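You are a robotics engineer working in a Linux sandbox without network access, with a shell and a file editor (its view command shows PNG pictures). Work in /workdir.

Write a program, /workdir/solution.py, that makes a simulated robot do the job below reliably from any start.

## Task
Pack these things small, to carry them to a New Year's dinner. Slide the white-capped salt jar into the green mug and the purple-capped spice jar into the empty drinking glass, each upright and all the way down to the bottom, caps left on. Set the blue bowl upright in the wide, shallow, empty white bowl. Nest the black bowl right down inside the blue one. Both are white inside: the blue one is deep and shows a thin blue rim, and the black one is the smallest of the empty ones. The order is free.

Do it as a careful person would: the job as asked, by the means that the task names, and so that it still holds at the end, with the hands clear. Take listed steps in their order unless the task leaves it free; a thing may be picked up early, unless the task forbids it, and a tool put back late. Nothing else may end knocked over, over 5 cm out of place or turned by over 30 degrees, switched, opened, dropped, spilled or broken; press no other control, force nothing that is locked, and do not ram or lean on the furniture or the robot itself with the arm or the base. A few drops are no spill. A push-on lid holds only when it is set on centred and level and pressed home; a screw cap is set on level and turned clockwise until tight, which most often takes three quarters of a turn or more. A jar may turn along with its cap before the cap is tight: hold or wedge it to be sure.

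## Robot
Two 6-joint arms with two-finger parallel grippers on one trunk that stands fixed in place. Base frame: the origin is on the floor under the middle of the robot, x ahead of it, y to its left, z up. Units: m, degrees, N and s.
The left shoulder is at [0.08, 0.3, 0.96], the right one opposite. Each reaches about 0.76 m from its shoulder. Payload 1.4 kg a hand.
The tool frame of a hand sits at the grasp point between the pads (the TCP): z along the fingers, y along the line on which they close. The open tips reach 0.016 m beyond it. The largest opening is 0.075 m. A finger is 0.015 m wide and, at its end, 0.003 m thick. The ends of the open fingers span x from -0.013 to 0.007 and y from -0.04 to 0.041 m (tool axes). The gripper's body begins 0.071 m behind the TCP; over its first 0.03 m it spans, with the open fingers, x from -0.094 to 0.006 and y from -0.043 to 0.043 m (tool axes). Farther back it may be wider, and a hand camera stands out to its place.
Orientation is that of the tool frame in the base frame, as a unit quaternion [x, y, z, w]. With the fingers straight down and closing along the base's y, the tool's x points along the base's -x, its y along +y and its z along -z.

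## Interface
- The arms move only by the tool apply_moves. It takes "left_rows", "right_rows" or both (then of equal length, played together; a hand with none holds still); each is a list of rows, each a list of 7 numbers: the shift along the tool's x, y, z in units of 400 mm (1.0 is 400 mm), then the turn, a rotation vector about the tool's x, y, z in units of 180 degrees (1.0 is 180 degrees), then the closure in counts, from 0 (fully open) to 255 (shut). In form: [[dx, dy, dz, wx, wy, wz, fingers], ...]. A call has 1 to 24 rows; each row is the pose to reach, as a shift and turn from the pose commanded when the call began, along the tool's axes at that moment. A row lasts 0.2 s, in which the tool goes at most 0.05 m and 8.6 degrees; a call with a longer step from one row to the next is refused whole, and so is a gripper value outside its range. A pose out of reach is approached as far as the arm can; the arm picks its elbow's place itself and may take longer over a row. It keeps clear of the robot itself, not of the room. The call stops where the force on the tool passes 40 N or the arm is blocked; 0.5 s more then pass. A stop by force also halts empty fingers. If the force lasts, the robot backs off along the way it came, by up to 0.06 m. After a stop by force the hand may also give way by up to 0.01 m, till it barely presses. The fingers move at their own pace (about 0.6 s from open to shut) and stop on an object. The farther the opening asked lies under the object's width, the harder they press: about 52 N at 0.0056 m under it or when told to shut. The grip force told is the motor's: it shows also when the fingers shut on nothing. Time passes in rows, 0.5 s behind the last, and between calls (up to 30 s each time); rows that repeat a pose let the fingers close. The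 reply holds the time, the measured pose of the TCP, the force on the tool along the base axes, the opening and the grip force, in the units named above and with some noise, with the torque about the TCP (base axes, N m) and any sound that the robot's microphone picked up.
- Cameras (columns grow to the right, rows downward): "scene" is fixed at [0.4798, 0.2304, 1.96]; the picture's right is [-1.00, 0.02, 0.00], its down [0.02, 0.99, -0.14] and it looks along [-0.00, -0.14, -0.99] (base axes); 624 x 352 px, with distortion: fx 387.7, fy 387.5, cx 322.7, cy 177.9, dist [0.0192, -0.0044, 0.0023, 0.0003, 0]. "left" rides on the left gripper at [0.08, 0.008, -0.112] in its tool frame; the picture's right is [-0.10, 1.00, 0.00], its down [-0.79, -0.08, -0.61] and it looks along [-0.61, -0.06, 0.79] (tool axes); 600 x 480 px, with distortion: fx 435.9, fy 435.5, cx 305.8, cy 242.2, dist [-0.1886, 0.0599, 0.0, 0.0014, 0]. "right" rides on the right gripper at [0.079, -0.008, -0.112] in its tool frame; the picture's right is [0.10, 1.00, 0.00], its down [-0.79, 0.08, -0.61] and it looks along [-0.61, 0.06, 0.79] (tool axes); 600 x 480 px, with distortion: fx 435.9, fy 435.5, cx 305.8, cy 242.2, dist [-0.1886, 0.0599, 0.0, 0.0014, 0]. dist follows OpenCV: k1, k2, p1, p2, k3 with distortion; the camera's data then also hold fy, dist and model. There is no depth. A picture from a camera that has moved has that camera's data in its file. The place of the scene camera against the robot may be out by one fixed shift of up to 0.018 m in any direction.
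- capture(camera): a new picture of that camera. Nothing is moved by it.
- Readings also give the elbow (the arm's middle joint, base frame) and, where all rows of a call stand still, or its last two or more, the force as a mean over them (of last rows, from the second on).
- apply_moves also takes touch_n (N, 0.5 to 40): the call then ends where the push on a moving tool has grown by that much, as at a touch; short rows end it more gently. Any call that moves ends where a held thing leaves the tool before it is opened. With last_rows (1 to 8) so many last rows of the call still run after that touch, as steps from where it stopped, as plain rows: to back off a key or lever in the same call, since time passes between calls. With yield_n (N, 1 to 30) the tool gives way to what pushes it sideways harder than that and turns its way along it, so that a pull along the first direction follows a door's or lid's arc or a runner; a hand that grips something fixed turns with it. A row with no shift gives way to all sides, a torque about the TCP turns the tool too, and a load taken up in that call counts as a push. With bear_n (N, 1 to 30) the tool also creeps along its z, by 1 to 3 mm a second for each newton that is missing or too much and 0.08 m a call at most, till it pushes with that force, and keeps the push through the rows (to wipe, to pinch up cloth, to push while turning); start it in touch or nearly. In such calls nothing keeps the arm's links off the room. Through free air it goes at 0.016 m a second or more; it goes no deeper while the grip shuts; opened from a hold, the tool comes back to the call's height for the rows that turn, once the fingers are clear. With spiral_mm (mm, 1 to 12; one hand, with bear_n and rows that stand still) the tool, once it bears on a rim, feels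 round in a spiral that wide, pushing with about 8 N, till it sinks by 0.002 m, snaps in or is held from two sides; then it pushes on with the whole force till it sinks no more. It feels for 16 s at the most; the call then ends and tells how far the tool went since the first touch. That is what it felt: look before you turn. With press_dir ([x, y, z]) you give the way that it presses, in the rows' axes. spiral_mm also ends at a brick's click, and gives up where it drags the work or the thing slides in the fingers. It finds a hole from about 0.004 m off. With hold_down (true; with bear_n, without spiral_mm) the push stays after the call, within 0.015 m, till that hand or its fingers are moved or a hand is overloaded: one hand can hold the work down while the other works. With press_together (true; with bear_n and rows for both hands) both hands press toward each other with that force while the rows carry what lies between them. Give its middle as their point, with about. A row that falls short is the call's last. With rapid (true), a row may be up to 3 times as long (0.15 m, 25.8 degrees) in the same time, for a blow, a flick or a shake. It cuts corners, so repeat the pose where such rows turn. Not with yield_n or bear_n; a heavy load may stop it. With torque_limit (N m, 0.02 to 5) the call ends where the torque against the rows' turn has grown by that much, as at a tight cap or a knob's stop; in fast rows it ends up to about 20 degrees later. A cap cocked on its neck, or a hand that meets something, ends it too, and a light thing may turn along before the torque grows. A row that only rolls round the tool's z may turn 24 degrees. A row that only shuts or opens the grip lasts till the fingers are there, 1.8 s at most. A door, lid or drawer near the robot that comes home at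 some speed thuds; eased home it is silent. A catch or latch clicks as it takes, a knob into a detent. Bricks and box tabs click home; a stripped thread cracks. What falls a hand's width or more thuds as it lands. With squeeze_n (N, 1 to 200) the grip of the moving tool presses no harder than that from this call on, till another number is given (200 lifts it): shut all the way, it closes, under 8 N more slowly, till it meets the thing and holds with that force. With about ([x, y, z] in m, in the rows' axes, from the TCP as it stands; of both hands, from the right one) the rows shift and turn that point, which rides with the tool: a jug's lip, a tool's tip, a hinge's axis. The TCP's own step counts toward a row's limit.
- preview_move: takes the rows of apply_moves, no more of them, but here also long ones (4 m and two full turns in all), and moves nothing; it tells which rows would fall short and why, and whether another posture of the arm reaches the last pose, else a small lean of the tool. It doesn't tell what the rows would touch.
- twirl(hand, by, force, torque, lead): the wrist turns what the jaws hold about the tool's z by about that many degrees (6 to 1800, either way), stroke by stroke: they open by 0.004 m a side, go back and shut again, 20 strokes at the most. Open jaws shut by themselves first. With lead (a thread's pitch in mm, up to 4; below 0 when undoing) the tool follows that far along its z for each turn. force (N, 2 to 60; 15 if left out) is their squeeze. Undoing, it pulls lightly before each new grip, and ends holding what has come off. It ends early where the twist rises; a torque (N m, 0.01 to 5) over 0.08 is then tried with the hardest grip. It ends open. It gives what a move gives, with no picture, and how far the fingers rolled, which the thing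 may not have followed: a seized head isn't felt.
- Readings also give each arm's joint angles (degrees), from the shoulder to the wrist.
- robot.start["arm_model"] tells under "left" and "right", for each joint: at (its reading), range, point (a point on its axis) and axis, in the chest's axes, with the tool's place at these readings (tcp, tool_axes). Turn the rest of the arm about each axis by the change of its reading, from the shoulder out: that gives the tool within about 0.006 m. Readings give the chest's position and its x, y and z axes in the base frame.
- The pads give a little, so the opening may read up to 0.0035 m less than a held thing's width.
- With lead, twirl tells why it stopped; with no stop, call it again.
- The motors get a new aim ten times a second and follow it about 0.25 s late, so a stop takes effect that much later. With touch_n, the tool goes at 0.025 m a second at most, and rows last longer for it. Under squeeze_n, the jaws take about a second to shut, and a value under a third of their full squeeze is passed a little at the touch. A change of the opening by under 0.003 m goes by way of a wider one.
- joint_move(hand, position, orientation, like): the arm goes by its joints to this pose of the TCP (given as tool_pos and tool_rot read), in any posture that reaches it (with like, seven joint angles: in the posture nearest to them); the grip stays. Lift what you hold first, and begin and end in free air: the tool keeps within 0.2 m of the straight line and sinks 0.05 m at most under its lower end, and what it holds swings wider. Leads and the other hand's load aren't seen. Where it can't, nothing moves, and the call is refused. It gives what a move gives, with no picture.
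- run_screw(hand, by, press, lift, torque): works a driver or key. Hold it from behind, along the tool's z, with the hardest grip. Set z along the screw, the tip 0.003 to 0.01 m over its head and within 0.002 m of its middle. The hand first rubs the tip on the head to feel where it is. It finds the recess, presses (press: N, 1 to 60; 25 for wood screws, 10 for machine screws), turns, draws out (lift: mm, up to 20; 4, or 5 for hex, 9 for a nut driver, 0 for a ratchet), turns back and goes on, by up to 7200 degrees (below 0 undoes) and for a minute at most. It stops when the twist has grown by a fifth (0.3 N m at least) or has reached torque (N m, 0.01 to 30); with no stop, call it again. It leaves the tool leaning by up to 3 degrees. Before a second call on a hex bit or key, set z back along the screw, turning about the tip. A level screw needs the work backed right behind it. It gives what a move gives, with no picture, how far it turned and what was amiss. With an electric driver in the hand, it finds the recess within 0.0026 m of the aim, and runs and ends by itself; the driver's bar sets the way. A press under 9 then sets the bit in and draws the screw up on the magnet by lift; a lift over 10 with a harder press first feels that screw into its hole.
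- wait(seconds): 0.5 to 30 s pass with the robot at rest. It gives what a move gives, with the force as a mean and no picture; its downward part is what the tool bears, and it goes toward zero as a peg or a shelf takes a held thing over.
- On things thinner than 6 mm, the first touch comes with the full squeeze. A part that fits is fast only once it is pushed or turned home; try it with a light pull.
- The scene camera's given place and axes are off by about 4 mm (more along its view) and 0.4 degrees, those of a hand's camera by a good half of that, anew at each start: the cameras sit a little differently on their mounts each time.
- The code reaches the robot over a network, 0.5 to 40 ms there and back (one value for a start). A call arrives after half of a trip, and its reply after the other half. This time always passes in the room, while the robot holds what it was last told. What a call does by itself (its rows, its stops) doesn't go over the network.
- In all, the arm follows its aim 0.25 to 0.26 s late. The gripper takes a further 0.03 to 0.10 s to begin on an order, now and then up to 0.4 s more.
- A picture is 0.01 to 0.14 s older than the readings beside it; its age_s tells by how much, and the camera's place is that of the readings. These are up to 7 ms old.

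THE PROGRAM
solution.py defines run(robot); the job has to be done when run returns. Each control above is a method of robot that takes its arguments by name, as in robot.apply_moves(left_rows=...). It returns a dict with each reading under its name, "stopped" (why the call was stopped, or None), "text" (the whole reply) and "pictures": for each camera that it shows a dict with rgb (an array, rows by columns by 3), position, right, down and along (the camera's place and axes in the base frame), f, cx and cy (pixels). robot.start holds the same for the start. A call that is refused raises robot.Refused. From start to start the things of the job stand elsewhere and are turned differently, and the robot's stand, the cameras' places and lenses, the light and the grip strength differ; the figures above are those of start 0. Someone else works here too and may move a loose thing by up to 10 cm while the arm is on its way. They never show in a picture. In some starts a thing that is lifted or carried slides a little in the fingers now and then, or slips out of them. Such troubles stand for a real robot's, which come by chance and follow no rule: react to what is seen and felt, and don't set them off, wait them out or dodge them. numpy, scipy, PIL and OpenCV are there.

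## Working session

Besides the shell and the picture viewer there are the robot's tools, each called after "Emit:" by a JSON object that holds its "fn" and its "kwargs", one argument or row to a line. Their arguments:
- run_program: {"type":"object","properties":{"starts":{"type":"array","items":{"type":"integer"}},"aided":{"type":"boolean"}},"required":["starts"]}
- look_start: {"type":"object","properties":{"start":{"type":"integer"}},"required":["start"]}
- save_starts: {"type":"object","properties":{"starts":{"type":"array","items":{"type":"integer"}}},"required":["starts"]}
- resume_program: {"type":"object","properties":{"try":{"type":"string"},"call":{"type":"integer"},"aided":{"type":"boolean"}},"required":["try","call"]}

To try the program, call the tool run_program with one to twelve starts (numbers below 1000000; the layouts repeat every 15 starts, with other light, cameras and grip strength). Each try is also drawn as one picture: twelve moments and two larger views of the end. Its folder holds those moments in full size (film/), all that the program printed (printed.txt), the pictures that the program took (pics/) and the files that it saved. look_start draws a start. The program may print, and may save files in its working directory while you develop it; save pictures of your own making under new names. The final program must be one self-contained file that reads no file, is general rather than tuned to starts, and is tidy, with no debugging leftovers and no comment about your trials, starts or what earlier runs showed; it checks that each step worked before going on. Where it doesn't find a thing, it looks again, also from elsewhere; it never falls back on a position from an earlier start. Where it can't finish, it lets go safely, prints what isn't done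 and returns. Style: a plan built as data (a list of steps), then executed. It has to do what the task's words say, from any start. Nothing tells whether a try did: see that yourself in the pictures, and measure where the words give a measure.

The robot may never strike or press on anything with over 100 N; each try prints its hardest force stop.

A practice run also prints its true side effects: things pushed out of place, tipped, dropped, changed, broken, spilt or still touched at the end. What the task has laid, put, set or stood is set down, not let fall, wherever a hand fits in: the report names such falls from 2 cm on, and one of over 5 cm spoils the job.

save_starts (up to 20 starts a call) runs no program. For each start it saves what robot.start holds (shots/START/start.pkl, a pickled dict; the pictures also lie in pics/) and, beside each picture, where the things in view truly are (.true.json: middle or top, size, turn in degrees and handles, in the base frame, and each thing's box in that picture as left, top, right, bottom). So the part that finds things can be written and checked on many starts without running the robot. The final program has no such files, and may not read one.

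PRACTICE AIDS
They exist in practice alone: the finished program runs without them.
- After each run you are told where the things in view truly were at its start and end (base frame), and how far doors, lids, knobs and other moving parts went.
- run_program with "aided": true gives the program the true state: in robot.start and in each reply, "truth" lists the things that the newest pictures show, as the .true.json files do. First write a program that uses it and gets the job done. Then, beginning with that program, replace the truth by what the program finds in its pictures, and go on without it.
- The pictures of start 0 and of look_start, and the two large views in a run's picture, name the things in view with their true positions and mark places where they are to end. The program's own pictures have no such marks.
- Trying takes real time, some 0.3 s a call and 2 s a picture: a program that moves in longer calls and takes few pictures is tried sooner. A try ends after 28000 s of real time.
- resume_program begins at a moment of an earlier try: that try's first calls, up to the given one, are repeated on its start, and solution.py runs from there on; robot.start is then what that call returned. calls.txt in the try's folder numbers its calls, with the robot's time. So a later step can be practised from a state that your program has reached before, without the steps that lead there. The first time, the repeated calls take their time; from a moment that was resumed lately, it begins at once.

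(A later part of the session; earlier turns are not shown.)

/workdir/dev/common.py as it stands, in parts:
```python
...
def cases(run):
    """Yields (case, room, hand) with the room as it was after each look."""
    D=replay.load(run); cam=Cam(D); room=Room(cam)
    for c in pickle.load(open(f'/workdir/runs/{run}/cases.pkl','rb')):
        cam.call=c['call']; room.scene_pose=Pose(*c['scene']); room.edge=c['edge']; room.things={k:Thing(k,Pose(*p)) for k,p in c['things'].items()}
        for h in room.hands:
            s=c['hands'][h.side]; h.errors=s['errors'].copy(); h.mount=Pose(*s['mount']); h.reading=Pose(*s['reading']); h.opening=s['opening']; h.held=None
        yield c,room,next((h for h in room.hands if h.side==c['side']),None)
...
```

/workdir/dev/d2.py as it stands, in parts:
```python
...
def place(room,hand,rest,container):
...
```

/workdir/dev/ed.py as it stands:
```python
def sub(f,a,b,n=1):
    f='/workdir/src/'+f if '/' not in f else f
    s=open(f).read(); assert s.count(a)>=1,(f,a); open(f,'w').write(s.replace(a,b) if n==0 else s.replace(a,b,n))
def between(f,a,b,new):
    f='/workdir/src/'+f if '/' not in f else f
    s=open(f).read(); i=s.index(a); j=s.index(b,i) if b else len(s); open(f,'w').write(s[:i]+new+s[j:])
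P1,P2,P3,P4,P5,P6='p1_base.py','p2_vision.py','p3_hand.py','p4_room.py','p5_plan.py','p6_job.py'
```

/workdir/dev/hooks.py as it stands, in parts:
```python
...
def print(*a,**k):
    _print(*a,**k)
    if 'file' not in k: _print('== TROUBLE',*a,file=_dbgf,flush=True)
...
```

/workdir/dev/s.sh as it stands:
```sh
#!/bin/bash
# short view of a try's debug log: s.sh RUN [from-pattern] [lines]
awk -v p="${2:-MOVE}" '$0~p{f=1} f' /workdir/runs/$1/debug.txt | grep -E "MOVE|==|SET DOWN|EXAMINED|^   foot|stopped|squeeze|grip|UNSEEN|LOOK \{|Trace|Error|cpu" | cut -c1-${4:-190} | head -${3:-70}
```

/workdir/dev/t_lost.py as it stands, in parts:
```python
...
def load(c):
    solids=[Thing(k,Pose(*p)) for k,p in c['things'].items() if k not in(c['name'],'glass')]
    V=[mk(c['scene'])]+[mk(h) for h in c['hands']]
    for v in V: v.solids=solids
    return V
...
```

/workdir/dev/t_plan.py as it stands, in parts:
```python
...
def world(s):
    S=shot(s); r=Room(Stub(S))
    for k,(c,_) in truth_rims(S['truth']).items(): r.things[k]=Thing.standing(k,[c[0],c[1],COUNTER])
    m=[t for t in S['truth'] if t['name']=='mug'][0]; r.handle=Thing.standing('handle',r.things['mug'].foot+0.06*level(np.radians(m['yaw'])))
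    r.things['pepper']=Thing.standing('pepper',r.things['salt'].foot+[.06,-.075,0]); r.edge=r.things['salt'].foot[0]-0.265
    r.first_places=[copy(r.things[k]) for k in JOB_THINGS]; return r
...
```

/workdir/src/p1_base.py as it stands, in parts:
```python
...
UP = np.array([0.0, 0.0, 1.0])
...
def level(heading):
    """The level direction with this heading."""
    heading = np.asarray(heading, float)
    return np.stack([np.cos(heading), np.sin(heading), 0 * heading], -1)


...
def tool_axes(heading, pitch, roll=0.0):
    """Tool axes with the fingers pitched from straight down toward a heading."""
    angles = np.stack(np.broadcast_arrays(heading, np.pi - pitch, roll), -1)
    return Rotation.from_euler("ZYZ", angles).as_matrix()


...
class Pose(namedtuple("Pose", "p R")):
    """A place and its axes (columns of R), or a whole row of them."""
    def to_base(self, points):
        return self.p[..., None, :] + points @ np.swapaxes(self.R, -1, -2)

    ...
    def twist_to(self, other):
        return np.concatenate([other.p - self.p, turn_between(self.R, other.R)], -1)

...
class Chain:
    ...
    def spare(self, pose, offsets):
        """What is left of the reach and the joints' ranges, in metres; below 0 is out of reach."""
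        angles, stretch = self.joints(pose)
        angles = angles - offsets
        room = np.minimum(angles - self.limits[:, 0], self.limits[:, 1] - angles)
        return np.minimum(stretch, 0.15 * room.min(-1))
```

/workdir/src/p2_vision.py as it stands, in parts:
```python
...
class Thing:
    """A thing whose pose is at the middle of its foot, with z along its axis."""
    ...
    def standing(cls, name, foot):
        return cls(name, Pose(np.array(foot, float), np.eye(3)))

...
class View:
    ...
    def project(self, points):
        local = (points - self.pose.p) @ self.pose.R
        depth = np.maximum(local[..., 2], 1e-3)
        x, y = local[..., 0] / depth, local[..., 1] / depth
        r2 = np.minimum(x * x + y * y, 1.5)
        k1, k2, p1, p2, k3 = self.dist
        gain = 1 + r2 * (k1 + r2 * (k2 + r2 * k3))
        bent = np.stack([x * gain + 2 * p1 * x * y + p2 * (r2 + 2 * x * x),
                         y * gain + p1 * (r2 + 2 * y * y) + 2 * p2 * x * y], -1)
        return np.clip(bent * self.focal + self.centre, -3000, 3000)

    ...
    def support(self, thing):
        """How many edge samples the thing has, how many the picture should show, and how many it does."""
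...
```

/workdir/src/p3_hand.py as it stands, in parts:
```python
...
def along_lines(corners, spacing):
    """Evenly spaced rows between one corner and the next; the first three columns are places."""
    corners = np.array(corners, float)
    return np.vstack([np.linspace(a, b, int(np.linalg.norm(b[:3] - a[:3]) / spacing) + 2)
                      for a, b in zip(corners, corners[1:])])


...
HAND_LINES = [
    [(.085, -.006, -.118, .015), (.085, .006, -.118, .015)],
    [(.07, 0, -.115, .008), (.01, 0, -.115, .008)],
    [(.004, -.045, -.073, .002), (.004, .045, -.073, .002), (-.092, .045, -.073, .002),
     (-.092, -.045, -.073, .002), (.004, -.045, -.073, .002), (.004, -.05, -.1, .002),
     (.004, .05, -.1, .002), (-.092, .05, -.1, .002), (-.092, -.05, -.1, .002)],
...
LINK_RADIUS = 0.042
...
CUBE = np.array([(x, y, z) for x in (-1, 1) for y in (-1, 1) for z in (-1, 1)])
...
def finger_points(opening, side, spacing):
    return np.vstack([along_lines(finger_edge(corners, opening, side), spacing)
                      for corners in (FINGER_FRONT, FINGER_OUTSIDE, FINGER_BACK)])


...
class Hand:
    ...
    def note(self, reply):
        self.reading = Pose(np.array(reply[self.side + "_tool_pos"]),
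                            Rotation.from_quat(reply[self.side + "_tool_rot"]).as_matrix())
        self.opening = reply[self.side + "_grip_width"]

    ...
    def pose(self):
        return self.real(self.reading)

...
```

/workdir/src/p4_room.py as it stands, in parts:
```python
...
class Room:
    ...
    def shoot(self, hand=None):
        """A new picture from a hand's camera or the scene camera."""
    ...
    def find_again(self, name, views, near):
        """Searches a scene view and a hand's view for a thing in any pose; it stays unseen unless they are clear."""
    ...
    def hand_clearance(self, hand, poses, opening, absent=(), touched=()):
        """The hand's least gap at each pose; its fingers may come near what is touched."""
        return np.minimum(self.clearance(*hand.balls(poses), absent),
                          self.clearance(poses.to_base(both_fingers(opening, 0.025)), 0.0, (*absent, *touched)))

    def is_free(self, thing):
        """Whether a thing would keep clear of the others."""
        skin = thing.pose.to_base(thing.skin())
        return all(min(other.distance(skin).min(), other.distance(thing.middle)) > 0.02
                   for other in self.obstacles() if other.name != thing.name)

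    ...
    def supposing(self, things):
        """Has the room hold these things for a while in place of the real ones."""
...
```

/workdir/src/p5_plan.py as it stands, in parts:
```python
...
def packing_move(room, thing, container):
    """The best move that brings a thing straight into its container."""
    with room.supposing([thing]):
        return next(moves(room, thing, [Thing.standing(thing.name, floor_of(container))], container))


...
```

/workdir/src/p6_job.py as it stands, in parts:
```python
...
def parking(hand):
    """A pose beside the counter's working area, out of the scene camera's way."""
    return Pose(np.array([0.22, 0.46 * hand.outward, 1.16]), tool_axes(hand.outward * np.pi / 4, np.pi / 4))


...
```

View /workdir/view/a.png

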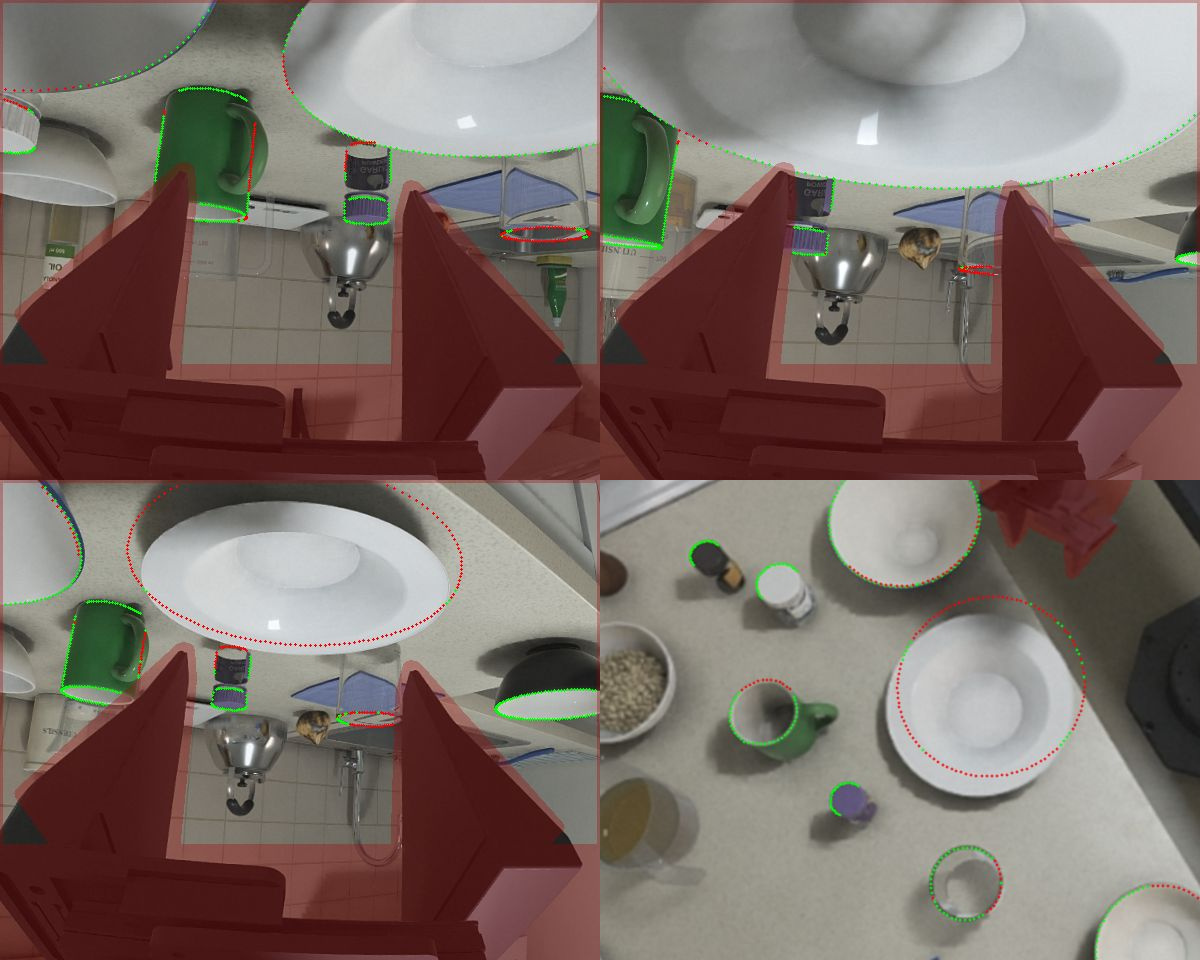

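```bash
cd /workdir && cat > dev/t_hide.py <<'E'
exec(open('/workdir/dev/common.py').read())
for c,room,hand in cases('021_start109'): pass
D=room.robot.D; 
for i,(n,kw,r) in enumerate(D['log']):
    if n=='apply_moves': last=r
for h in room.hands: h.note(last)
room.robot.call=len(D['log'])
v=room.shoot(room.hands[0]).view; print('free',v.free.mean())
E
python3 dev/t_hide.py; for r in 102 110 111 106; do echo "--- $r"; bash dev/s.sh 021_start$r MOVE 60 170 | grep -v "squeeze\|^LOOK  *hand.*grip\|== let_go\|== place\|== pick"; done
```

```text
free 0.60498613
--- 102
MOVE spice ('left', 'merit', 19, 'pitch', 63, 'glass', array([0.63, 0.2 , 0.93]), array([0., 0., 1.]))
    SET DOWN [ 2.  -2.   5.6] [-0.4 -1.4 -0. ] sag [-0.1  0.5 -0.  -1.  -0.1 -0.4] foot [629.7 205.4 920.4] tilt 1.5 true None
LOOK  UNSEEN {'spice'} 
== seek spice
LOOK  UNSEEN {'spice'} hand [-1.1  0.   0.9] 
EXAMINED 
   foot spice  (array([630.3, 203.6, 926.6]), 'tilt', 0.0, 'in', 'glass', ['28/28', '75/111'])
MOVE blue ('right', 'merit', 25, 'pitch', 31, 'white', array([ 0.51, -0.06,  0.92]), array([0., 0., 1.]))
    SET DOWN [ 0.  -0.6  4.6] [-0.9 -0.4  0.5] sag [ 0.1  0.   0.5 -0.1  0.3 -0.4] foot [506.1 -62.4 918.4] tilt 1.0 true None
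LOOK  UNSEEN {'blue'} 
== seek blue
LOOK  UNSEEN {'blue'} hand [0.4 1.1 1.5] 
EXAMINED 
   foot blue  (array([508.5, -59.4, 920.7]), 'tilt', 0.2, 'in', 'white', ['59/102', '201/203'])
MOVE black ('left', 'merit', 23, 'pitch', 9, 'blue', array([ 0.51, -0.06,  0.94]), array([0., 0., 1.]))
    SET DOWN [-1.8 -0.4 -4.4] [ 1.3  0.5 -0.9] sag [-0.4  0.2  0.2 -0.1 -0.1 -0.4] foot [509.9 -59.8 943.4] tilt 1.4 true None
LOOK  UNSEEN {'black'} 
== seek black
LOOK  UNSEEN {'black'} hand [0.  0.6 0.7] 
EXAMINED 
   foot black  (array([506.9, -60. , 940.1]), 'tilt', 0.5, 'in', 'blue', ['65/90', '207/207'])
MOVE salt ('right', 'merit', 12, 'pitch', 54, None, array([ 0.45, -0.36,  0.91]), array([0., 0., 1.]))
LOOK  UNSEEN {'salt'} hand [-1.  -0.8  0. ] 
EXAMINED 
   foot salt UNSEEN (array([ 667.9, -288.6,  912.9]), 'tilt', 0.2, 'in', None, ['8/13', '20/132'])
== TROUBLE the salt jar isn't at its place
LOOK  UNSEEN {'salt'} 
== seek salt
LOOK  UNSEEN {'salt'} hand [0.2 0.6 1.9] 
EXAMINED 
   foot salt UNSEEN (array([764.4, -45.7, 921.2]), 'tilt', 0.0, 'in', 'mug', ['17/40', '25/32'])
LOOK  UNSEEN {'salt'} hand [ 1.2 -1.8 -3.2] 
EXAMINED 
   foot salt  (array([ 666.8, -288.4,  914.5]), 'tilt', 0.0, 'in', None, ['28/28', '21/26'])
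--- 110
MOVE spice ('left', 'merit', 22, 'pitch', 72, 'glass', array([0.64, 0.42, 0.93]), array([0., 0., 1.]))
    SET DOWN [ 0.6 -1.2 -0. ] [-0.   0.4  0.1] sag [ 0.2  0.1 -0.1  0.4 -0.2  0.2] foot [642.5 427.4 925.8] tilt 0.4 true None
LOOK  UNSEEN {'spice'} 
== seek spice
LOOK  UNSEEN {'spice'} hand [-1.4  0.   1.3] 
EXAMINED 
   foot spice  (array([640.5, 429.2, 925. ]), 'tilt', 0.0, 'in', 'glass', ['27/27', '83/112'])
MOVE blue ('left', 'merit', 25, 'pitch', 31, 'white', array([0.53, 0.16, 0.92]), array([0., 0., 1.]))
    SET DOWN [0.2 0.6 3.2] [ 0.2 -0.3  0.5] sag [-0.1 -0.1 -0.9  0.9  0.1  0. ] foot [527.2 155.3 919.2] tilt 0.4 true None
LOOK  UNSEEN {'blue'} 
== seek blue
LOOK  UNSEEN {'blue'} hand [0.4 1.3 1.3] 
EXAMINED 
   foot blue  (array([529.1, 155.7, 920.6]), 'tilt', 0.2, 'in', 'white', ['48/82', '193/204'])
MOVE black ('left', 'merit', 25, 'pitch', 9, 'blue', array([0.53, 0.16, 0.94]), array([0., 0., 1.]))
LOOK  UNSEEN {'black'} hand [-0.   0.4 -1.1] 
EXAMINED 
   foot black UNSEEN (array([492.9, 376.4, 914.1]), 'tilt', 0.3, 'in', None, ['0/66', '2/95'])
== TROUBLE the black bowl isn't at its place
LOOK  UNSEEN {'black'} 
== seek black
LOOK  UNSEEN {'black'} hand [-0.1 -0.5  0.9] 
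EXAMINED 
   foot black  (array([485.3, 443.6, 913.7]), 'tilt', 0.4, 'in', None, ['58/78', '208/208'])
MOVE black ('left', 'merit', 25, 'pitch', 9, 'blue', array([0.53, 0.16, 0.94]), array([0., 0., 1.]))
  #198 l n12 t258 d[ -78.94 -157.18  -80.03] p[ 517.1  255.  1090. ] F[-0.2, 0.1, 0.4] w0.0 g33.8  stopped in row 9 (left hand): the held thing left the tool; the command
== TROUBLE left arm: the black bowl has slipped out
LOOK  UNSEEN {'black'} 
== seek black
LOOK  UNSEEN {'black'} hand [0.2 0.4 1.4] 
EXAMINED 
   foot black  (array([510.4, 299.5, 931. ]), 'tilt', 30.1, 'in', None, ['61/86', '199/206'])
MOVE black ('left', 'merit', 24, 'pitch', 9, 'blue', array([0.53, 0.16, 0.94]), array([0., 0., 1.]))
--- 111
MOVE spice ('left', 'merit', 21, 'pitch', 60, 'glass', array([0.64, 0.4 , 0.93]), array([0., 0., 1.]))
    SET DOWN [-2.4 -0.9  2.6] [-0.1  0.7 -0.1] sag [ 0.1  0.2 -0.  -0.3  0.1 -0. ] foot [641.  398.5 923.3] tilt 0.7 true None
LOOK  UNSEEN {'spice'} 
== seek spice
LOOK  UNSEEN {'spice'} hand [-1.1  0.4  1.7] 
EXAMINED 
   foot spice  (array([638.9, 399.2, 924.9]), 'tilt', 0.0, 'in', 'glass', ['48/48', '70/111'])
MOVE blue ('left', 'merit', 25, 'pitch', 31, 'white', array([0.49, 0.19, 0.92]), array([0., 0., 1.]))
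    SET DOWN [ 3.  -1.8  5.5] [ 0.  -0.8 -0.4] sag [ 0.3  0.5 -1.1  0.5 -0.3 -0.1] foot [488.3 191.2 918.2] tilt 0.8 true None
LOOK  UNSEEN {'blue'} 
== seek blue
LOOK  UNSEEN {'blue'} hand [-0.1  2.2  2.6] 
EXAMINED 
   foot blue  (array([493.4, 195.1, 921. ]), 'tilt', 0.3, 'in', 'white', ['63/104', '203/204'])
MOVE black ('left', 'merit', 25, 'pitch', 9, 'blue', array([0.49, 0.2 , 0.94]), array([0., 0., 1.]))
LOOK  UNSEEN {'black'} hand [-0.1 -1.1 -0.8] 
EXAMINED 
   foot black  (array([508.9, 462.8, 914.4]), 'tilt', 0.1, 'in', None, ['55/69', '190/192'])
== TROUBLE the black bowl isn't at its place
LOOK  UNSEEN {'black'} 
== seek black
LOOK  UNSEEN {'black'} hand [-0.4  0.5  0.7] 
EXAMINED 
   foot black  (array([508.1, 460. , 913.3]), 'tilt', 0.2, 'in', None, ['47/79', '206/206'])
MOVE black ('left', 'merit', 25, 'pitch', 9, 'blue', array([0.49, 0.2 , 0.94]), array([0., 0., 1.]))
    SET DOWN [1.3 1.4 0.4] [ 1.3 -0.2 -0.8] sag [-0.4  0.9 -0.6 -1.  -0.6  0.1] foot [489.8 192.3 936.8] tilt 1.4 true None
LOOK  UNSEEN {'black'} 
== seek black
LOOK  UNSEEN {'black'} hand [0.5 0.6 1.6] 
EXAMINED 
   foot black  (array([491.4, 194.5, 938.7]), 'tilt', 0.3, 'in', 'blue', ['93/93', '143/207'])
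MOVE salt ('left', 'merit', 19, 'pitch', 72, 'mug', array([0.71, 0.02, 0.92]), array([0., 0., 1.]))
--- 106
MOVE spice ('left', 'merit', 21, 'pitch', 72, 'glass', array([0.66, 0.51, 0.93]), array([0., 0., 1.]))
    SET DOWN [-0.2 -0.9  0. ] [-0.2  0.2  0.1] sag [ 0.1  0.3  0.1 -0.2 -0.1 -0. ] foot [662.6 516.  925.8] tilt 2.2 true None
LOOK  UNSEEN {'spice'} 
== seek spice
LOOK  UNSEEN {'spice'} hand [-1.3  2.3 -0.7] 
EXAMINED 
   foot spice  (array([661.5, 520.8, 925.8]), 'tilt', 0.0, 'in', 'glass', ['38/45', '79/108'])
MOVE blue ('left', 'merit', 25, 'pitch', 31, 'white', array([0.51, 0.17, 0.92]), array([0., 0., 1.]))
    SET DOWN [ 2.8 -0.7  3.3] [-0.1 -0.2  0.1] sag [ 0.1 -0.3  0.5 -1.3  0.2  0.2] foot [505.7 170.9 920.8] tilt 0.2 true None
LOOK  UNSEEN {'blue'} 
== seek blue
LOOK  UNSEEN {'blue'} hand [-0.2 -0.2  1.7] 
EXAMINED 
   foot blue  (array([506.2, 167.5, 921.9]), 'tilt', 0.2, 'in', 'white', ['59/105', '201/204'])
MOVE black ('left', 'merit', 25, 'pitch', 9, 'blue', array([0.51, 0.17, 0.94]), array([0., 0., 1.]))
    SET DOWN [4.5 3.7 1.5] [ 1.5 -0.7  0.7] sag [-0.2 -0.3  0.6 -1.5  0.7 -0.3] foot [500.3 162.9 936.3] tilt 1.7 true None
LOOK  UNSEEN {'black'} 
== seek black
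LOOK  UNSEEN {'black'} hand [ 0.6 -0.2  1.3] 
EXAMINED 
   foot black  (array([496.4, 165.3, 939.8]), 'tilt', 0.4, 'in', 'blue', ['83/83', '207/207'])
MOVE salt ('right', 'merit', 13, 'pitch', 63, None, array([ 0.45, -0.12,  0.91]), array([0., 0., 1.]))
    SET DOWN [ 0.  -0.1 -1.4] [-0.3  1.3 -0.1] sag [ 0.  -0.5  0.4 -0.5  0.1 -0.1] foot [ 454.3 -118.6  915.5] tilt 1.3 true None
LOOK  UNSEEN {'salt'} 
== seek salt
LOOK  UNSEEN {'salt'} hand [-0.7 -1.   1.3] 
EXAMINED 
   foot salt  (array([ 454.4, -121.3,  915.5]), 'tilt', 0.0, 'in', None, ['48/48', '88/104'])
MOVE salt ('right', 'merit', 13, 'pitch', 84, 'mug', array([0.73, 0.03, 0.92]), array([0., 0., 1.]))
```

```bash
cd /workdir && grep -A60 "^Traceback" runs/021_start109/debug.txt | grep "File \"solution" | cut -c1-100; cat >> dev/t_hide.py <<'E'
h=room.hands[0]; o=room.hands[1]; pose=o.pose
lines=[along_lines(l,1.0) for l in HAND_LINES]; parts=[(pose.to_base(l[:,:3]),l[:,3].max()+.004) for l in lines]
_,joints,axes=o.chain.place(o.chain.joints(pose)[0]); parts+=[(joints[i:i+2],LINK_RADIUS) for i in range(4)]
for hh in (h,o):
  for side in(1,-1): print('fingers depth',((hh.pose.to_base(finger_points(hh.opening,side,.01))-v.pose.p)@v.pose.R[:,2]).min())
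for c_,r in parts:
    P=(c_[:,None]+r*CUBE).reshape(-1,3); print(((P-v.pose.p)@v.pose.R[:,2]).min())
print(room.shoot.__name__, [ (n,kw) for n,kw,r in D['log'][-2:]])
E
python3 dev/t_hide.py; ls runs/021_start102/*f.jpg; python3 -c "
import cv2,numpy as np,glob
fs=sorted(glob.glob('runs/021_start102/look*f.jpg'))[6:10];print(fs)
ims=[cv2.imread(f) for f in fs]
cv2.imwrite('view/a.png',np.vstack([np.hstack(ims[:2]),np.hstack(ims[2:])]))
"
```

```text
  File "solution.py", line 2070, in run
  File "solution.py", line 1947, in run
  File "solution.py", line 1932, in carry_out
  File "solution.py", line 1866, in transfer
  File "solution.py", line 1993, in g
  File "solution.py", line 1791, in pick
  File "solution.py", line 1740, in watch
  File "solution.py", line 1993, in g
  File "solution.py", line 1315, in look
  File "solution.py", line 1146, in adjust
  File "solution.py", line 562, in fit
  File "solution.py", line 584, in edge_equations
  File "solution.py", line 492, in edge_offsets
  File "solution.py", line 479, in response
  File "solution.py", line 461, in channel
  File "solution.py", line 456, in usual_colour
free 0.60498613
fingers depth 0.08586422863657597
fingers depth 0.0897978964350217
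fingers depth 0.020425660327344327
fingers depth 0.0014459329455006693
-0.11170604532411105
-0.08694460674132135
-0.031020331487563054
-0.12187625602722266
-0.23433743875182048
-0.31219508300684196
-0.31219508300684196
-0.11866887673824823
shoot [('capture', {'camera': 'scene'}), ('capture', {'camera': 'left'})]
runs/021_start102/look107hf.jpg
runs/021_start102/look107sf.jpg
runs/021_start102/look160hf.jpg
runs/021_start102/look160sf.jpg
runs/021_start102/look212hf.jpg
runs/021_start102/look212sf.jpg
runs/021_start102/look226hf.jpg
runs/021_start102/look226sf.jpg
runs/021_start102/look239hf.jpg
runs/021_start102/look239sf.jpg
runs/021_start102/look246hf.jpg
runs/021_start102/look246sf.jpg
runs/021_start102/look292hf.jpg
runs/021_start102/look292sf.jpg
runs/021_start102/look341hf.jpg
runs/021_start102/look341sf.jpg
['runs/021_start102/look226hf.jpg', 'runs/021_start102/look226sf.jpg', 'runs/021_start102/look239hf.jpg', 'runs/021_start102/look239sf.jpg']
```

View /workdir/view/a.png

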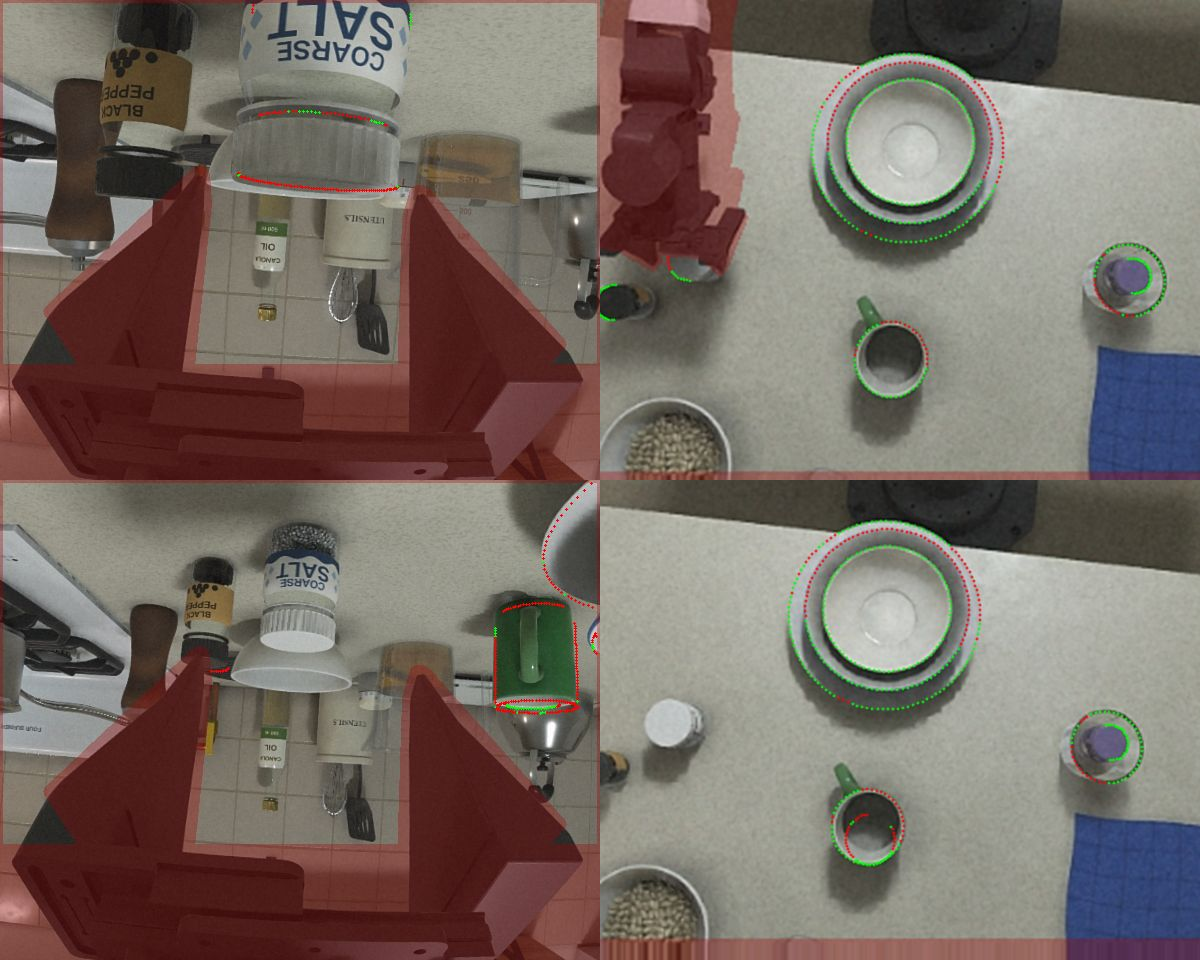

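```bash
cd /workdir && grep -v "^   *miss" runs/021_start102/debug.txt | sed -n '/MOVE salt/,$p' | cut -c1-200 | head -75; grep -A16 "^calibrated" runs/021_start102/debug.txt | cut -c1-220;  python3 -c "
import cv2,numpy as np,glob
fs=[f for f in sorted(glob.glob('runs/021_start102/look*h.jpg')) if int(f[-8:-5])>213][:6];print(fs)
ims=[cv2.imread(f)[:360] for f in fs]
cv2.imwrite('view/a.png',np.vstack([np.hstack(ims[:3]),np.hstack(ims[3:])]))
"
```

```text
MOVE salt ('right', 'merit', 12, 'pitch', 54, None, array([ 0.45, -0.36,  0.91]), array([0., 0., 1.]))
== pick 
  #216 r n13 t297 d[-103.59  318.43  222.37] p[ 600.5 -384.9 1088.4] F[-7.8, 1.3, -3.8] w74.7 g0.1   
LOOK   hand [-0.1 -1.6 -1.5] 
       whi88/120 blu41/102 bla91/91 sal28/28 spi28/28 mug28/48 gla35/48 pep27/27 || sal94/96 pep39/39
  #219 r n6 t300 d[ 3.22 97.46 70.32] p[ 662.3 -290.4 1047.7] F[-7.6, 0.7, -2.7] w74.7 g0.0   
    settled [ 1.1 -1.3 -0. ] [-0.2  0.2 -0.3] sag [ 0.3  0.6 -1.9 -0.5  0.8  0.1]
LOOK   hand [ 0.4 -0.1 -1. ] 
       whi84/120 blu41/102 bla89/89 sal11/14 spi28/28 mug30/48 gla34/48 pep27/27 || sal84/110 pep27/50
  #222 r n2 t301 d[0. 0. 0.] p[ 662.3 -290.3 1047.8] F[-6.0, -0.9, -1.8] w74.7 g0.1   
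  #223 r n4 t302 d[ 7.6  -3.46  4.62] p[ 666.9 -292.2 1028.9] F[6.9, 0.0, 2.0] w74.7 g0.1   
  #224 r n4 t304 d[10.57  1.15  5.16] p[ 665.3 -292.  1015.8] F[11.9, -1.3, 3.6] w74.7 g0.0   
LOOK  UNSEEN {'salt'} hand [-1.  -0.8  0. ] 
       whi86/120 blu41/102 bla89/89 sal8/13 spi28/28 mug30/48 gla35/48 pep27/27 || sal20/132
EXAMINED 
   foot salt UNSEEN (array([ 667.9, -288.6,  912.9]), 'tilt', 0.2, 'in', None, ['8/13', '20/132'])
== TROUBLE the salt jar isn't at its place
  #227 r n2 t309 d[0. 0. 0.] p[ 665.2 -292.  1015.5] F[6.0, -0.3, 1.3] w74.7 g0.2   
  #228 r n5 t311 d[-21.97   4.54 -14.14] p[ 664.6 -289.3 1054.6] F[-3.3, -0.7, -1.0] w74.7 g0.0   
  #229 r n3 t312 d[ 6.52 -2.85  2.39] p[ 663.7 -289.9 1050.7] F[4.6, -0.2, 2.3] w74.7 g0.1   
    settled [-0.4  0.4 -2.9] [0.2 0.2 0. ] sag [ 0.3  0.3 -1.8  0.8  0.8  0.5]
  #230 r n16 t316 d[ 152.6  -133.96 -446.91] p[ 221.9 -459.1 1172. ] F[0.5, -0.8, 0.7] w74.7 g0.1   
  #231 r n2 t317 d[0. 0. 0.] p[ 221.7 -459.1 1171.9] F[0.2, -0.1, 0.9] w74.7 g0.1   
  #232 r n2 t318 d[0. 0. 0.] p[ 221.6 -459.1 1171.8] F[1.4, -0.2, 0.5] w74.7 g0.1   
  #233 r n2 t319 d[0. 0. 0.] p[ 221.6 -459.1 1171.8] F[0.5, 0.2, 2.4] w74.7 g0.1   
LOOK  UNSEEN {'salt'} 
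       whi89/120 blu41/102 bla89/89 sal28/28 spi28/28 mug29/48 gla33/48 pep27/27
== seek salt
  #236 r n12 t322 d[ 14.86 316.91 147.25] p[ 504.3 -290.5 1066.5] F[-0.9, -0.4, 0.9] w74.7 g0.0   
  #237 r n2 t323 d[0. 0. 0.] p[ 504.3 -290.3 1066.5] F[-0.6, -1.2, 0.6] w74.7 g0.1   
LOOK  UNSEEN {'salt'} hand [0.2 0.6 1.9] 
       whi90/120 blu42/102 bla89/89 sal28/28 spi28/28 mug30/48 gla31/48 pep27/27 || whi17/34 blu15/15 sal83/106 mug166/169 pep0/11
EXAMINED 
   foot salt UNSEEN (array([764.4, -45.7, 921.2]), 'tilt', 0.0, 'in', 'mug', ['17/40', '25/32'])
  #240 r n2 t328 d[0. 0. 0.] p[ 504.5 -289.8 1066.2] F[-0.2, -0.7, 1.1] w74.7 g0.1   
  #241 r n12 t331 d[ 121.82 -154.18 -286.91] p[ 222.2 -461.1 1164. ] F[3.1, 0.7, 4.0] w74.7 g0.1   
  #242 r n2 t332 d[0. 0. 0.] p[ 222.2 -461.1 1164.1] F[1.5, -0.2, 2.7] w74.7 g0.0   
  #243 l n16 t336 d[ 107.94 -456.33  -51.74] p[ 465.6   72.7 1088.6] F[-5.7, 2.6, -3.7] w75.0 g0.0   
  #244 l n2 t337 d[0. 0. 0.] p[ 465.5   72.7 1088.7] F[-4.5, 1.8, -2.1] w75.0 g0.0   
LOOK  UNSEEN {'salt'} hand [ 1.2 -1.8 -3.2] 
       whi84/120 blu40/102 bla91/91 sal15/40 spi28/28 mug28/48 gla36/48 pep27/27 || whi11/28 blu148/175 bla198/198 sal0/33 spi14/17 mug141/170 gla35/41
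EXAMINED 
   foot salt  (array([ 666.8, -288.4,  914.5]), 'tilt', 0.0, 'in', None, ['28/28', '21/26'])
  #247 l n2 t342 d[0. 0. 0.] p[ 465.6   72.5 1088.8] F[-3.9, 3.3, -3.4] w75.0 g0.0   
  #248 l n16 t346 d[ 265.33  226.92 -313.75] p[ 222.5  458.9 1165.8] F[1.8, -0.6, 4.4] w75.0 g0.1   
  #249 l n2 t346 d[0. 0. 0.] p[ 222.4  459.  1165.8] F[1.0, -0.1, 2.9] w75.0 g0.2   
MOVE salt ('right', 'merit', 12, 'pitch', 54, None, array([ 0.45, -0.36,  0.91]), array([0., 0., 1.]))
== pick 
  #250 r n13 t358 d[-98.27 320.4  222.16] p[ 602.  -380.2 1082.8] F[-7.4, 0.1, -3.2] w74.7 g0.1   
LOOK   hand [ 0.3 -0.3 -0.6] 
       whi83/120 blu41/102 bla92/92 sal28/28 spi28/28 mug30/48 gla34/48 pep27/27 || sal95/98 pep36/39
  #253 r n5 t360 d[-0.47 94.04 66.73] p[ 665.3 -288.  1047.5] F[-3.3, -0.7, -0.9] w74.7 g0.0   
    settled [-1.8 -3.1  0.1] [ 0.   0.1 -0.2] sag [ 0.5  0.3 -1.1 -0.4  0.9  0.2]
LOOK   hand [ 0.3  0.4 -1. ] 
       whi83/120 blu41/102 bla91/91 sal12/12 spi28/28 mug28/48 gla34/48 pep27/27 || sal71/99 pep29/51
  #256 r n2 t362 d[0. 0. 0.] p[ 665.3 -287.8 1047.5] F[-5.9, -0.4, -2.7] w74.7 g0.1   
  #257 r n4 t363 d[ 9.86 -1.71  4.42] p[ 666.5 -288.8 1025. ] F[12.6, -0.4, 3.9] w74.7 g0.1   
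  #258 r n4 t364 d[ 9.35 -3.76  2.79] p[ 664.9 -291.7 1015.7] F[7.0, 0.2, 2.3] w74.7 g0.1   
LOOK   hand [-0.9  1.  -0.9] 
       whi84/120 blu41/102 bla91/91 sal7/13 spi28/28 mug30/48 gla35/48 pep27/27 || sal49/133
  #261 r n5 t366 d[16.09 -1.99 11.42] p[ 665.2 -293.7  997.4] F[5.6, -0.4, 0.7] w74.7 g0.0   
    settled [0.4 0.6 2.2] [-0.   0.2  0.1] sag [ 0.5 -0.9 -0.5 -0.4  0.7  0.2]
LOOK   hand [ 1.6  0.8 -0.6] 
       whi87/120 blu40/102 bla91/91 sal8/11 spi28/28 mug29/48 gla35/48 pep27/27 || sal72/85
  #264 r n2 t368 d[0. 0. 0.] p[ 664.7 -294.2  997. ] F[6.8, 0.7, 1.0] w51.6 g50.1 {'squeeze_n': 50}  
  #265 r n6 t370 d[-25.81   4.61 -18.99] p[ 658.2 -292.1 1022.6] F[-11.8, -0.2, -4.3] w51.6 g49.8   
  #266 r n4 t372 d[-11.17  -4.17  -2.91] p[ 662.3 -294.3 1039.2] F[4.9, 0.8, 1.0] w51.6 g49.4   
    settled [ 0.3  0.8 -5.8] [0.2 0.2 0.1] sag [ 0.5 -0.5 -2.2 -0.2  0.6  0.3]
LOOK   hand [0.1 0.4 0.1] grip [-0.9 -0.2 -0. ] [-0.3 -0.2 -0.5] score 0.99 
       whi85/120 blu40/102 bla91/91 spi28/28 mug31/48 gla32/48 pep27/27 || sal73/82 pep23/52
== place 
    route foot z [43. 43. 43. 43. 43. 43. 43. 43.] tilt [0. 0. 0. 0. 0. 0. 0. 0.]
  #269 r n8 t374 d[  52.38  -41.93 -102.49] p[ 551.9 -342.8 1043.1] F[9.1, -0.2, 1.6] w51.6 g50.2   
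LOOK   hand [0. 0. 0.] grip [0. 0. 0.] [0. 0. 0.] score 0.98 
       whi87/120 blu41/102 bla91/91 spi28/28 mug30/48 gla34/48 pep27/27 || sal74/82
calibrated 
left joints [ 0.47  0.3   0.03 -0.04 -1.64  0.04] base [0.36 4.38 0.41] tip [-0.53 -0.35 -0.98] [ 0.26 -0.38  0.  ] mount [  77.35    5.79 -111.01]
right joints [ 0.89 -0.16  0.04  1.42 -2.88  1.43] base [ 5.79  3.88 -2.1 ] tip [-0.74 -0.13 -1.01] [-0.18 -0.04  0.02] mount [  81.71   -8.46 -115.65]
  l [ 0.3   0.47 -0.19] [-0.23 -0.23  0.15] whi79/79 bla185/200 sal8/12 spi58/77 gla90/112
  l [ 0.43  0.37 -0.29] [-0.05  0.    0.07] whi96/101 blu120/123 sal62/67 pep0/11
  l [-0.74 -0.89 -0.38] [ 0.08  0.04 -0.25] whi28/35 bla2/3 spi91/113 mug154/189 gla89/139
  l [ 0.5  -0.2   1.16] [ 0.09 -0.04 -0.16] whi50/50 blu67/80 sal58/66 spi88/94 mug156/190 pep0/25
  l [ 0.13  0.11 -0.77] [0.05 0.01 0.1 ] whi90/92 bla16/20 sal66/69 spi54/76 mug40/41
  l [-0.63  0.14  0.48] [0.25 0.07 0.16] whi135/144 blu111/149 sal57/63 spi48/66 mug76/80 pep0/26
  r [-1.05 -1.12  2.  ] [ 0.14 -0.04 -0.2 ] whi63/63 blu126/159 sal53/57 mug58/60 pep24/25
  r [ 0.04  0.02 -0.49] [ 0.09 -0.06 -0.06] whi85/97 bla103/103 spi55/75 mug55/58 gla23/30
  r [ 0.14  1.03 -0.13] [0.02 0.07 0.2 ] whi19/19 blu51/75 sal63/80 mug86/100 pep10/27
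  r [ 0.21  0.38 -0.36] [-0.08  0.1   0.03] whi29/29 spi62/97 mug228/246 gla11/59
  r [ 0.35 -0.47 -0.38] [-0.12 -0.07  0.07] whi90/96 blu48/58 sal46/49 spi56/76 mug100/103
  r [ 0.34  0.16 -0.66] [-0.07 -0.11 -0.04] whi127/139 blu40/46 bla149/149 spi57/77 mug69/76 gla2/5
MOVE spice ('left', 'merit', 19, 'pitch', 63, 'glass', array([0.63, 0.2 , 0.93]), array([0., 0., 1.]))
== pick 
['runs/021_start102/look218h.jpg', 'runs/021_start102/look221h.jpg', 'runs/021_start102/look226h.jpg', 'runs/021_start102/look239h.jpg', 'runs/021_start102/look246h.jpg', 'runs/021_start102/look252h.jpg']
```

View /workdir/view/a.png

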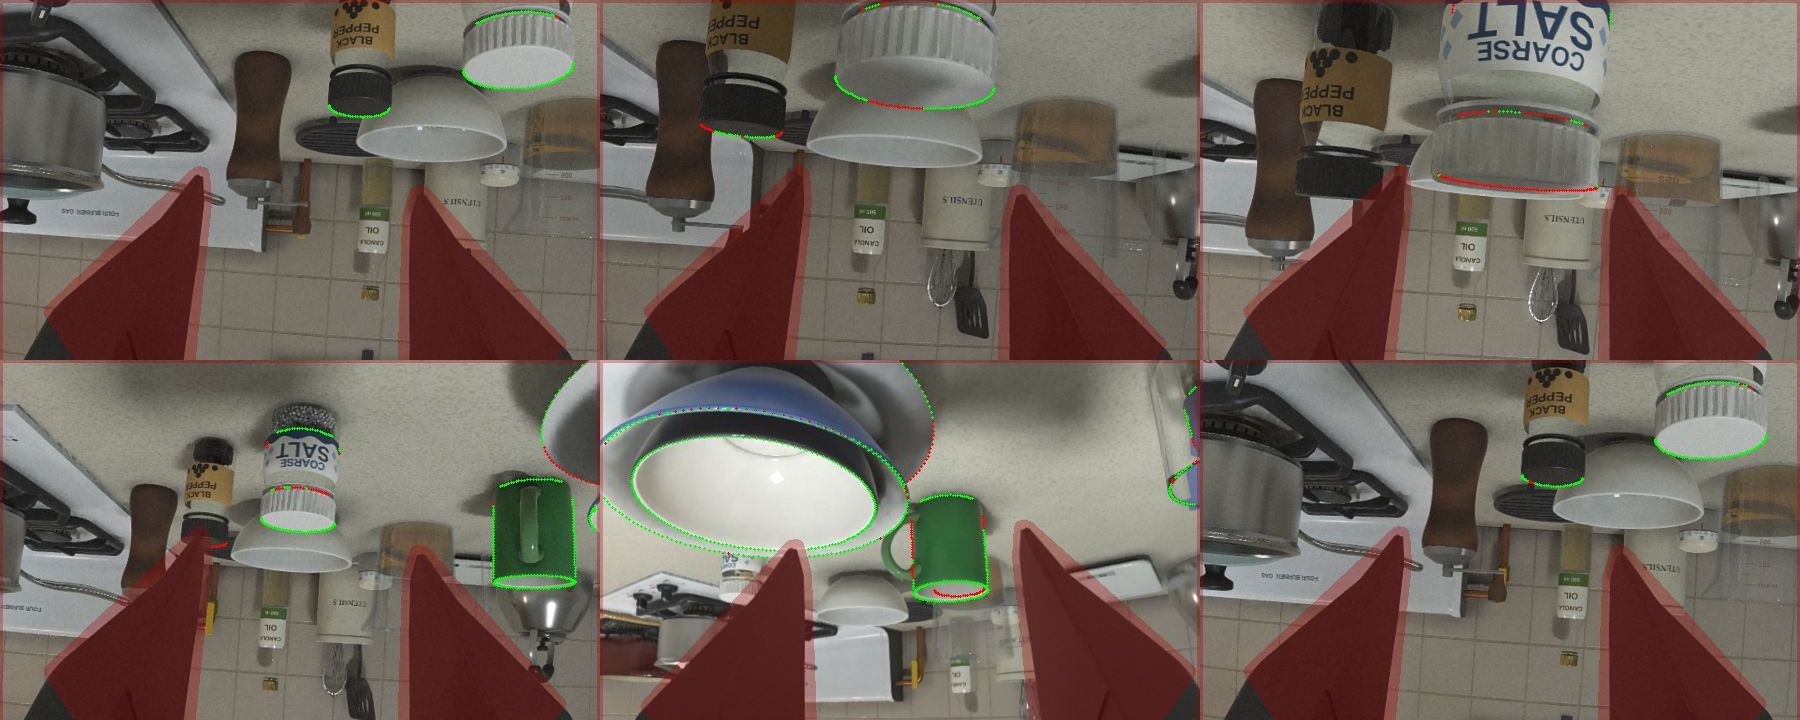

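```bash
cd /workdir && cp -r src dev/src_bak4 && python3 - <<'E'
exec(open('dev/ed.py').read())
sub(P2,'''        x, y = local[..., 0] / depth, local[..., 1] / depth
''','''        x, y = np.clip(local[..., 0] / depth, -6, 6), np.clip(local[..., 1] / depth, -6, 6)
''')
sub(P2,'''        return np.clip(bent * self.focal + self.centre, -3000, 3000)''','''        return bent * self.focal + self.centre''')
E
cat > dev/t_fold.py <<'E'
exec(open('/workdir/dev/common.py').read())
for c,room,hand in cases('021_start102'):
    if not hand: above=room.shoot().view
    if c['call']==239:
        room.unseen={'salt'}; v=room.shoot(hand).view; p0=v.pose
        room.find_again('salt',[above,v],room.things['salt'].foot); print(p0.twist_to(v.pose)*1e3,room.unseen,room.things['salt'].foot,v.support(room.things['salt']))
E
python3 dev/t_fold.py; cat dev/t_pull.py; cat dev/t_14.py | head -30; cat dev/t_plan.py
```

```text
[-0.  0.  0.  0. -0.  0.] set() [ 0.67 -0.29  0.91] Support(total=106, shown=np.int64(106), found=np.int64(99))
exec(open('/workdir/dev/t_plan.py').read().split("if __name__")[0])
r=world(14); bowl=r.things['white']
for k,t in r.things.items(): print(k,t.foot)
print('edge',r.edge)
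hand=helpful_pull(r,r.things['spice'],r.things['glass']); print(hand.side)
hand.reading=parking(hand)
for p in (0,10,15,20,25,30,35,45):
  bearing=hand.bearing(bowl.foot); axes=tool_axes(bearing,np.radians(p))
  def tips_at(toward,height=0.027): return Pose(bowl.foot-toward*level(bearing)+height*UP-axes@FINGER_FRONT[0],axes)
  o=''
  for a in((.025,.09),(.025,.027),(.092,.027),(.077,.09)):
    P=tips_at(*a); o+=f" | sp {hand.spare(P)*1e3:.0f} gap {r.hand_clearance(hand,P,FULL_OPENING,touched=['white'])*1e3:.0f}"
  try: route(r,hand,tips_at(.025,.09),.02); o+=' route ok'
  except Trouble as e: o+=' '+str(e)
  print(p,o, np.degrees(hand.angles(tips_at(.025,.09))))
exec(open('/workdir/dev/t_plan.py').read().split("if __name__")[0])
r=world(14); t=r.things['spice']; H=holds(t); w=r.things['white']; f0=w.foot
def show(tag): print(tag,(merits(r,H,t,picking=True)*1e3).round().astype(int)[:,9:16].tolist())
show('as is')
for d in (0.03,0.043):
  for a in (180,210,240,270,300):
    w.pose=Pose(f0+d*level(np.radians(a)),np.eye(3)); show(f'{d} {a} free {r.is_free(w)} gap {min(o.distance(w.pose.to_base(w.skin())).min() for o in r.obstacles() if o is not w):.3f}')
w.pose=Pose(f0+[0,2,0],np.eye(3)); show('gone')
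w.pose=Pose(f0,np.eye(3))
GRASPS['spice']=GRASPS['spice']._replace(depth=.009); H=holds(t); show('higher')
H=H.shifted(-0.004*H.R[:,:,2]); show('higher+tips')
for roll in(-12,12):
    G=holds(t); G=Pose(G.p,G.R@turn([0,0,np.radians(roll)])); H0=H; H=G; show(f'higher roll {roll}')
exec(open('/workdir/dev/common.py').read())
def world(s):
    S=shot(s); r=Room(Stub(S))
    for k,(c,_) in truth_rims(S['truth']).items(): r.things[k]=Thing.standing(k,[c[0],c[1],COUNTER])
    m=[t for t in S['truth'] if t['name']=='mug'][0]; r.handle=Thing.standing('handle',r.things['mug'].foot+0.06*level(np.radians(m['yaw'])))
    r.things['pepper']=Thing.standing('pepper',r.things['salt'].foot+[.06,-.075,0]); r.edge=r.things['salt'].foot[0]-0.265
    r.first_places=[copy(r.things[k]) for k in JOB_THINGS]; return r
def pitch(h): return np.degrees(np.arccos(-h.R[2,2]))
if __name__=='__main__':
  for s in map(int,sys.argv[1:]):
    r=world(s); o=''; t0=time.time()
    for a,b in(('spice','glass'),('blue','white'),('black','blue'),('salt','mug')):
        for leg in range(2):
            t=r.things[a]; m=next_move(r,t,r.things[b]); o+=f" | {a} {m.hand.side[0]} {m.merit*1e3:.0f}"+(f" p{pitch(m.hold):.0f} h{hang(t,m.hold,m.container)*1e3:.0f}" if t.is_jar else '')+('' if m.container else f' via{m.rest.foot[:2]}')
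            r.things[a]=m.rest
            if m.container: break
    print(s,o,f'{time.time()-t0:.0f}s',flush=True)
```

```bash
cd /workdir && cat > dev/t_pull2.py <<'E'
exec(open('/workdir/dev/t_plan.py').read().split("if __name__")[0])
r=world(14); bowl=r.things['white']
for k,t in r.things.items(): print(k,t.foot)
for hand in r.hands: hand.reading=parking(hand)
for hd in range(-30,91,15):
    h=np.radians(hd); o=f'{hd}'
    for D in (.037,.042):
        moved=Thing.standing('white',bowl.foot-D*level(h))
        with r.supposing([moved]): o+=f" spice {packing_move(r,r.things['spice'],r.things['glass']).merit*1e3:.0f} free {r.is_free(moved)}"
    for hand in r.hands:
      for roll in (90,-90):
        axes=tool_axes(h,np.radians(78),np.radians(roll)); brim=bowl.top-.107*level(h)-.003*UP
        P=Pose(np.array([brim-.05*axes[:,2]+.07*UP,brim-.05*axes[:,2],brim,brim-.037*level(h),brim-.037*level(h)-.04*axes[:,2]]),np.array([axes]*5))
        o+=f" | {hand.side[0]}{roll} sp {hand.spare(P).min()*1e3:.0f} gap {r.hand_clearance(hand,P,.03,touched=['white']).min()*1e3:.0f}"
    print(o)
E
python3 dev/t_pull2.py; python3 - <<'E'
import json
T=json.load(open('/workdir/shots/14/pics/000_scene.true.json'))['things']
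print([t for t in T if t['name']=='pasta bowl'])
E
```

```text
blue [ 0.54 -0.24  0.91]
white [0.58 0.01 0.91]
black [0.54 0.36 0.91]
glass [0.69 0.19 0.91]
salt [ 0.71 -0.24  0.91]
spice [0.76 0.04 0.91]
mug [ 0.8  -0.09  0.91]
pepper [ 0.77 -0.32  0.91]
-30 spice 0 free True spice 0 free True | l90 sp 51 gap 18 | l-90 sp 52 gap 11 | r90 sp -146 gap 18 | r-90 sp -79 gap 11
-15 spice 6 free True spice 7 free True | l90 sp 80 gap 20 | l-90 sp 51 gap 22 | r90 sp -49 gap 20 | r-90 sp 32 gap 22
0 spice 7 free True spice 7 free True | l90 sp 73 gap 22 | l-90 sp 29 gap 22 | r90 sp 27 gap 22 | r-90 sp 67 gap 22
15 spice 7 free True spice 7 free True | l90 sp 36 gap 22 | l-90 sp -42 gap 20 | r90 sp 57 gap 22 | r-90 sp 91 gap 20
30 spice 7 free True spice 7 free True | l90 sp -58 gap 11 | l-90 sp -159 gap 18 | r90 sp 56 gap 11 | r-90 sp 58 gap 18
45 spice 7 free True spice 7 free True | l90 sp -175 gap -22 | l-90 sp -147 gap -28 | r90 sp 86 gap -22 | r-90 sp 57 gap -28
60 spice 7 free True spice 7 free True | l90 sp -257 gap -54 | l-90 sp -182 gap -39 | r90 sp 77 gap -54 | r-90 sp 31 gap -39
75 spice 7 free True spice 7 free True | l90 sp -328 gap -54 | l-90 sp -262 gap -50 | r90 sp 39 gap -54 | r-90 sp -36 gap -50
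90 spice 7 free True spice 7 free True | l90 sp -387 gap -42 | l-90 sp -332 gap -54 | r90 sp -63 gap -42 | r-90 sp -157 gap -54
[{'name': 'pasta bowl', 'centre': [0.58, 0.01, 0.936], 'size': [0.23, 0.226, 0.045], 'yaw': -90.0, 'tilt': 0, 'foot_top_z': [0.914, 0.959], 'box': [303, 160, 376, 232]}]
```

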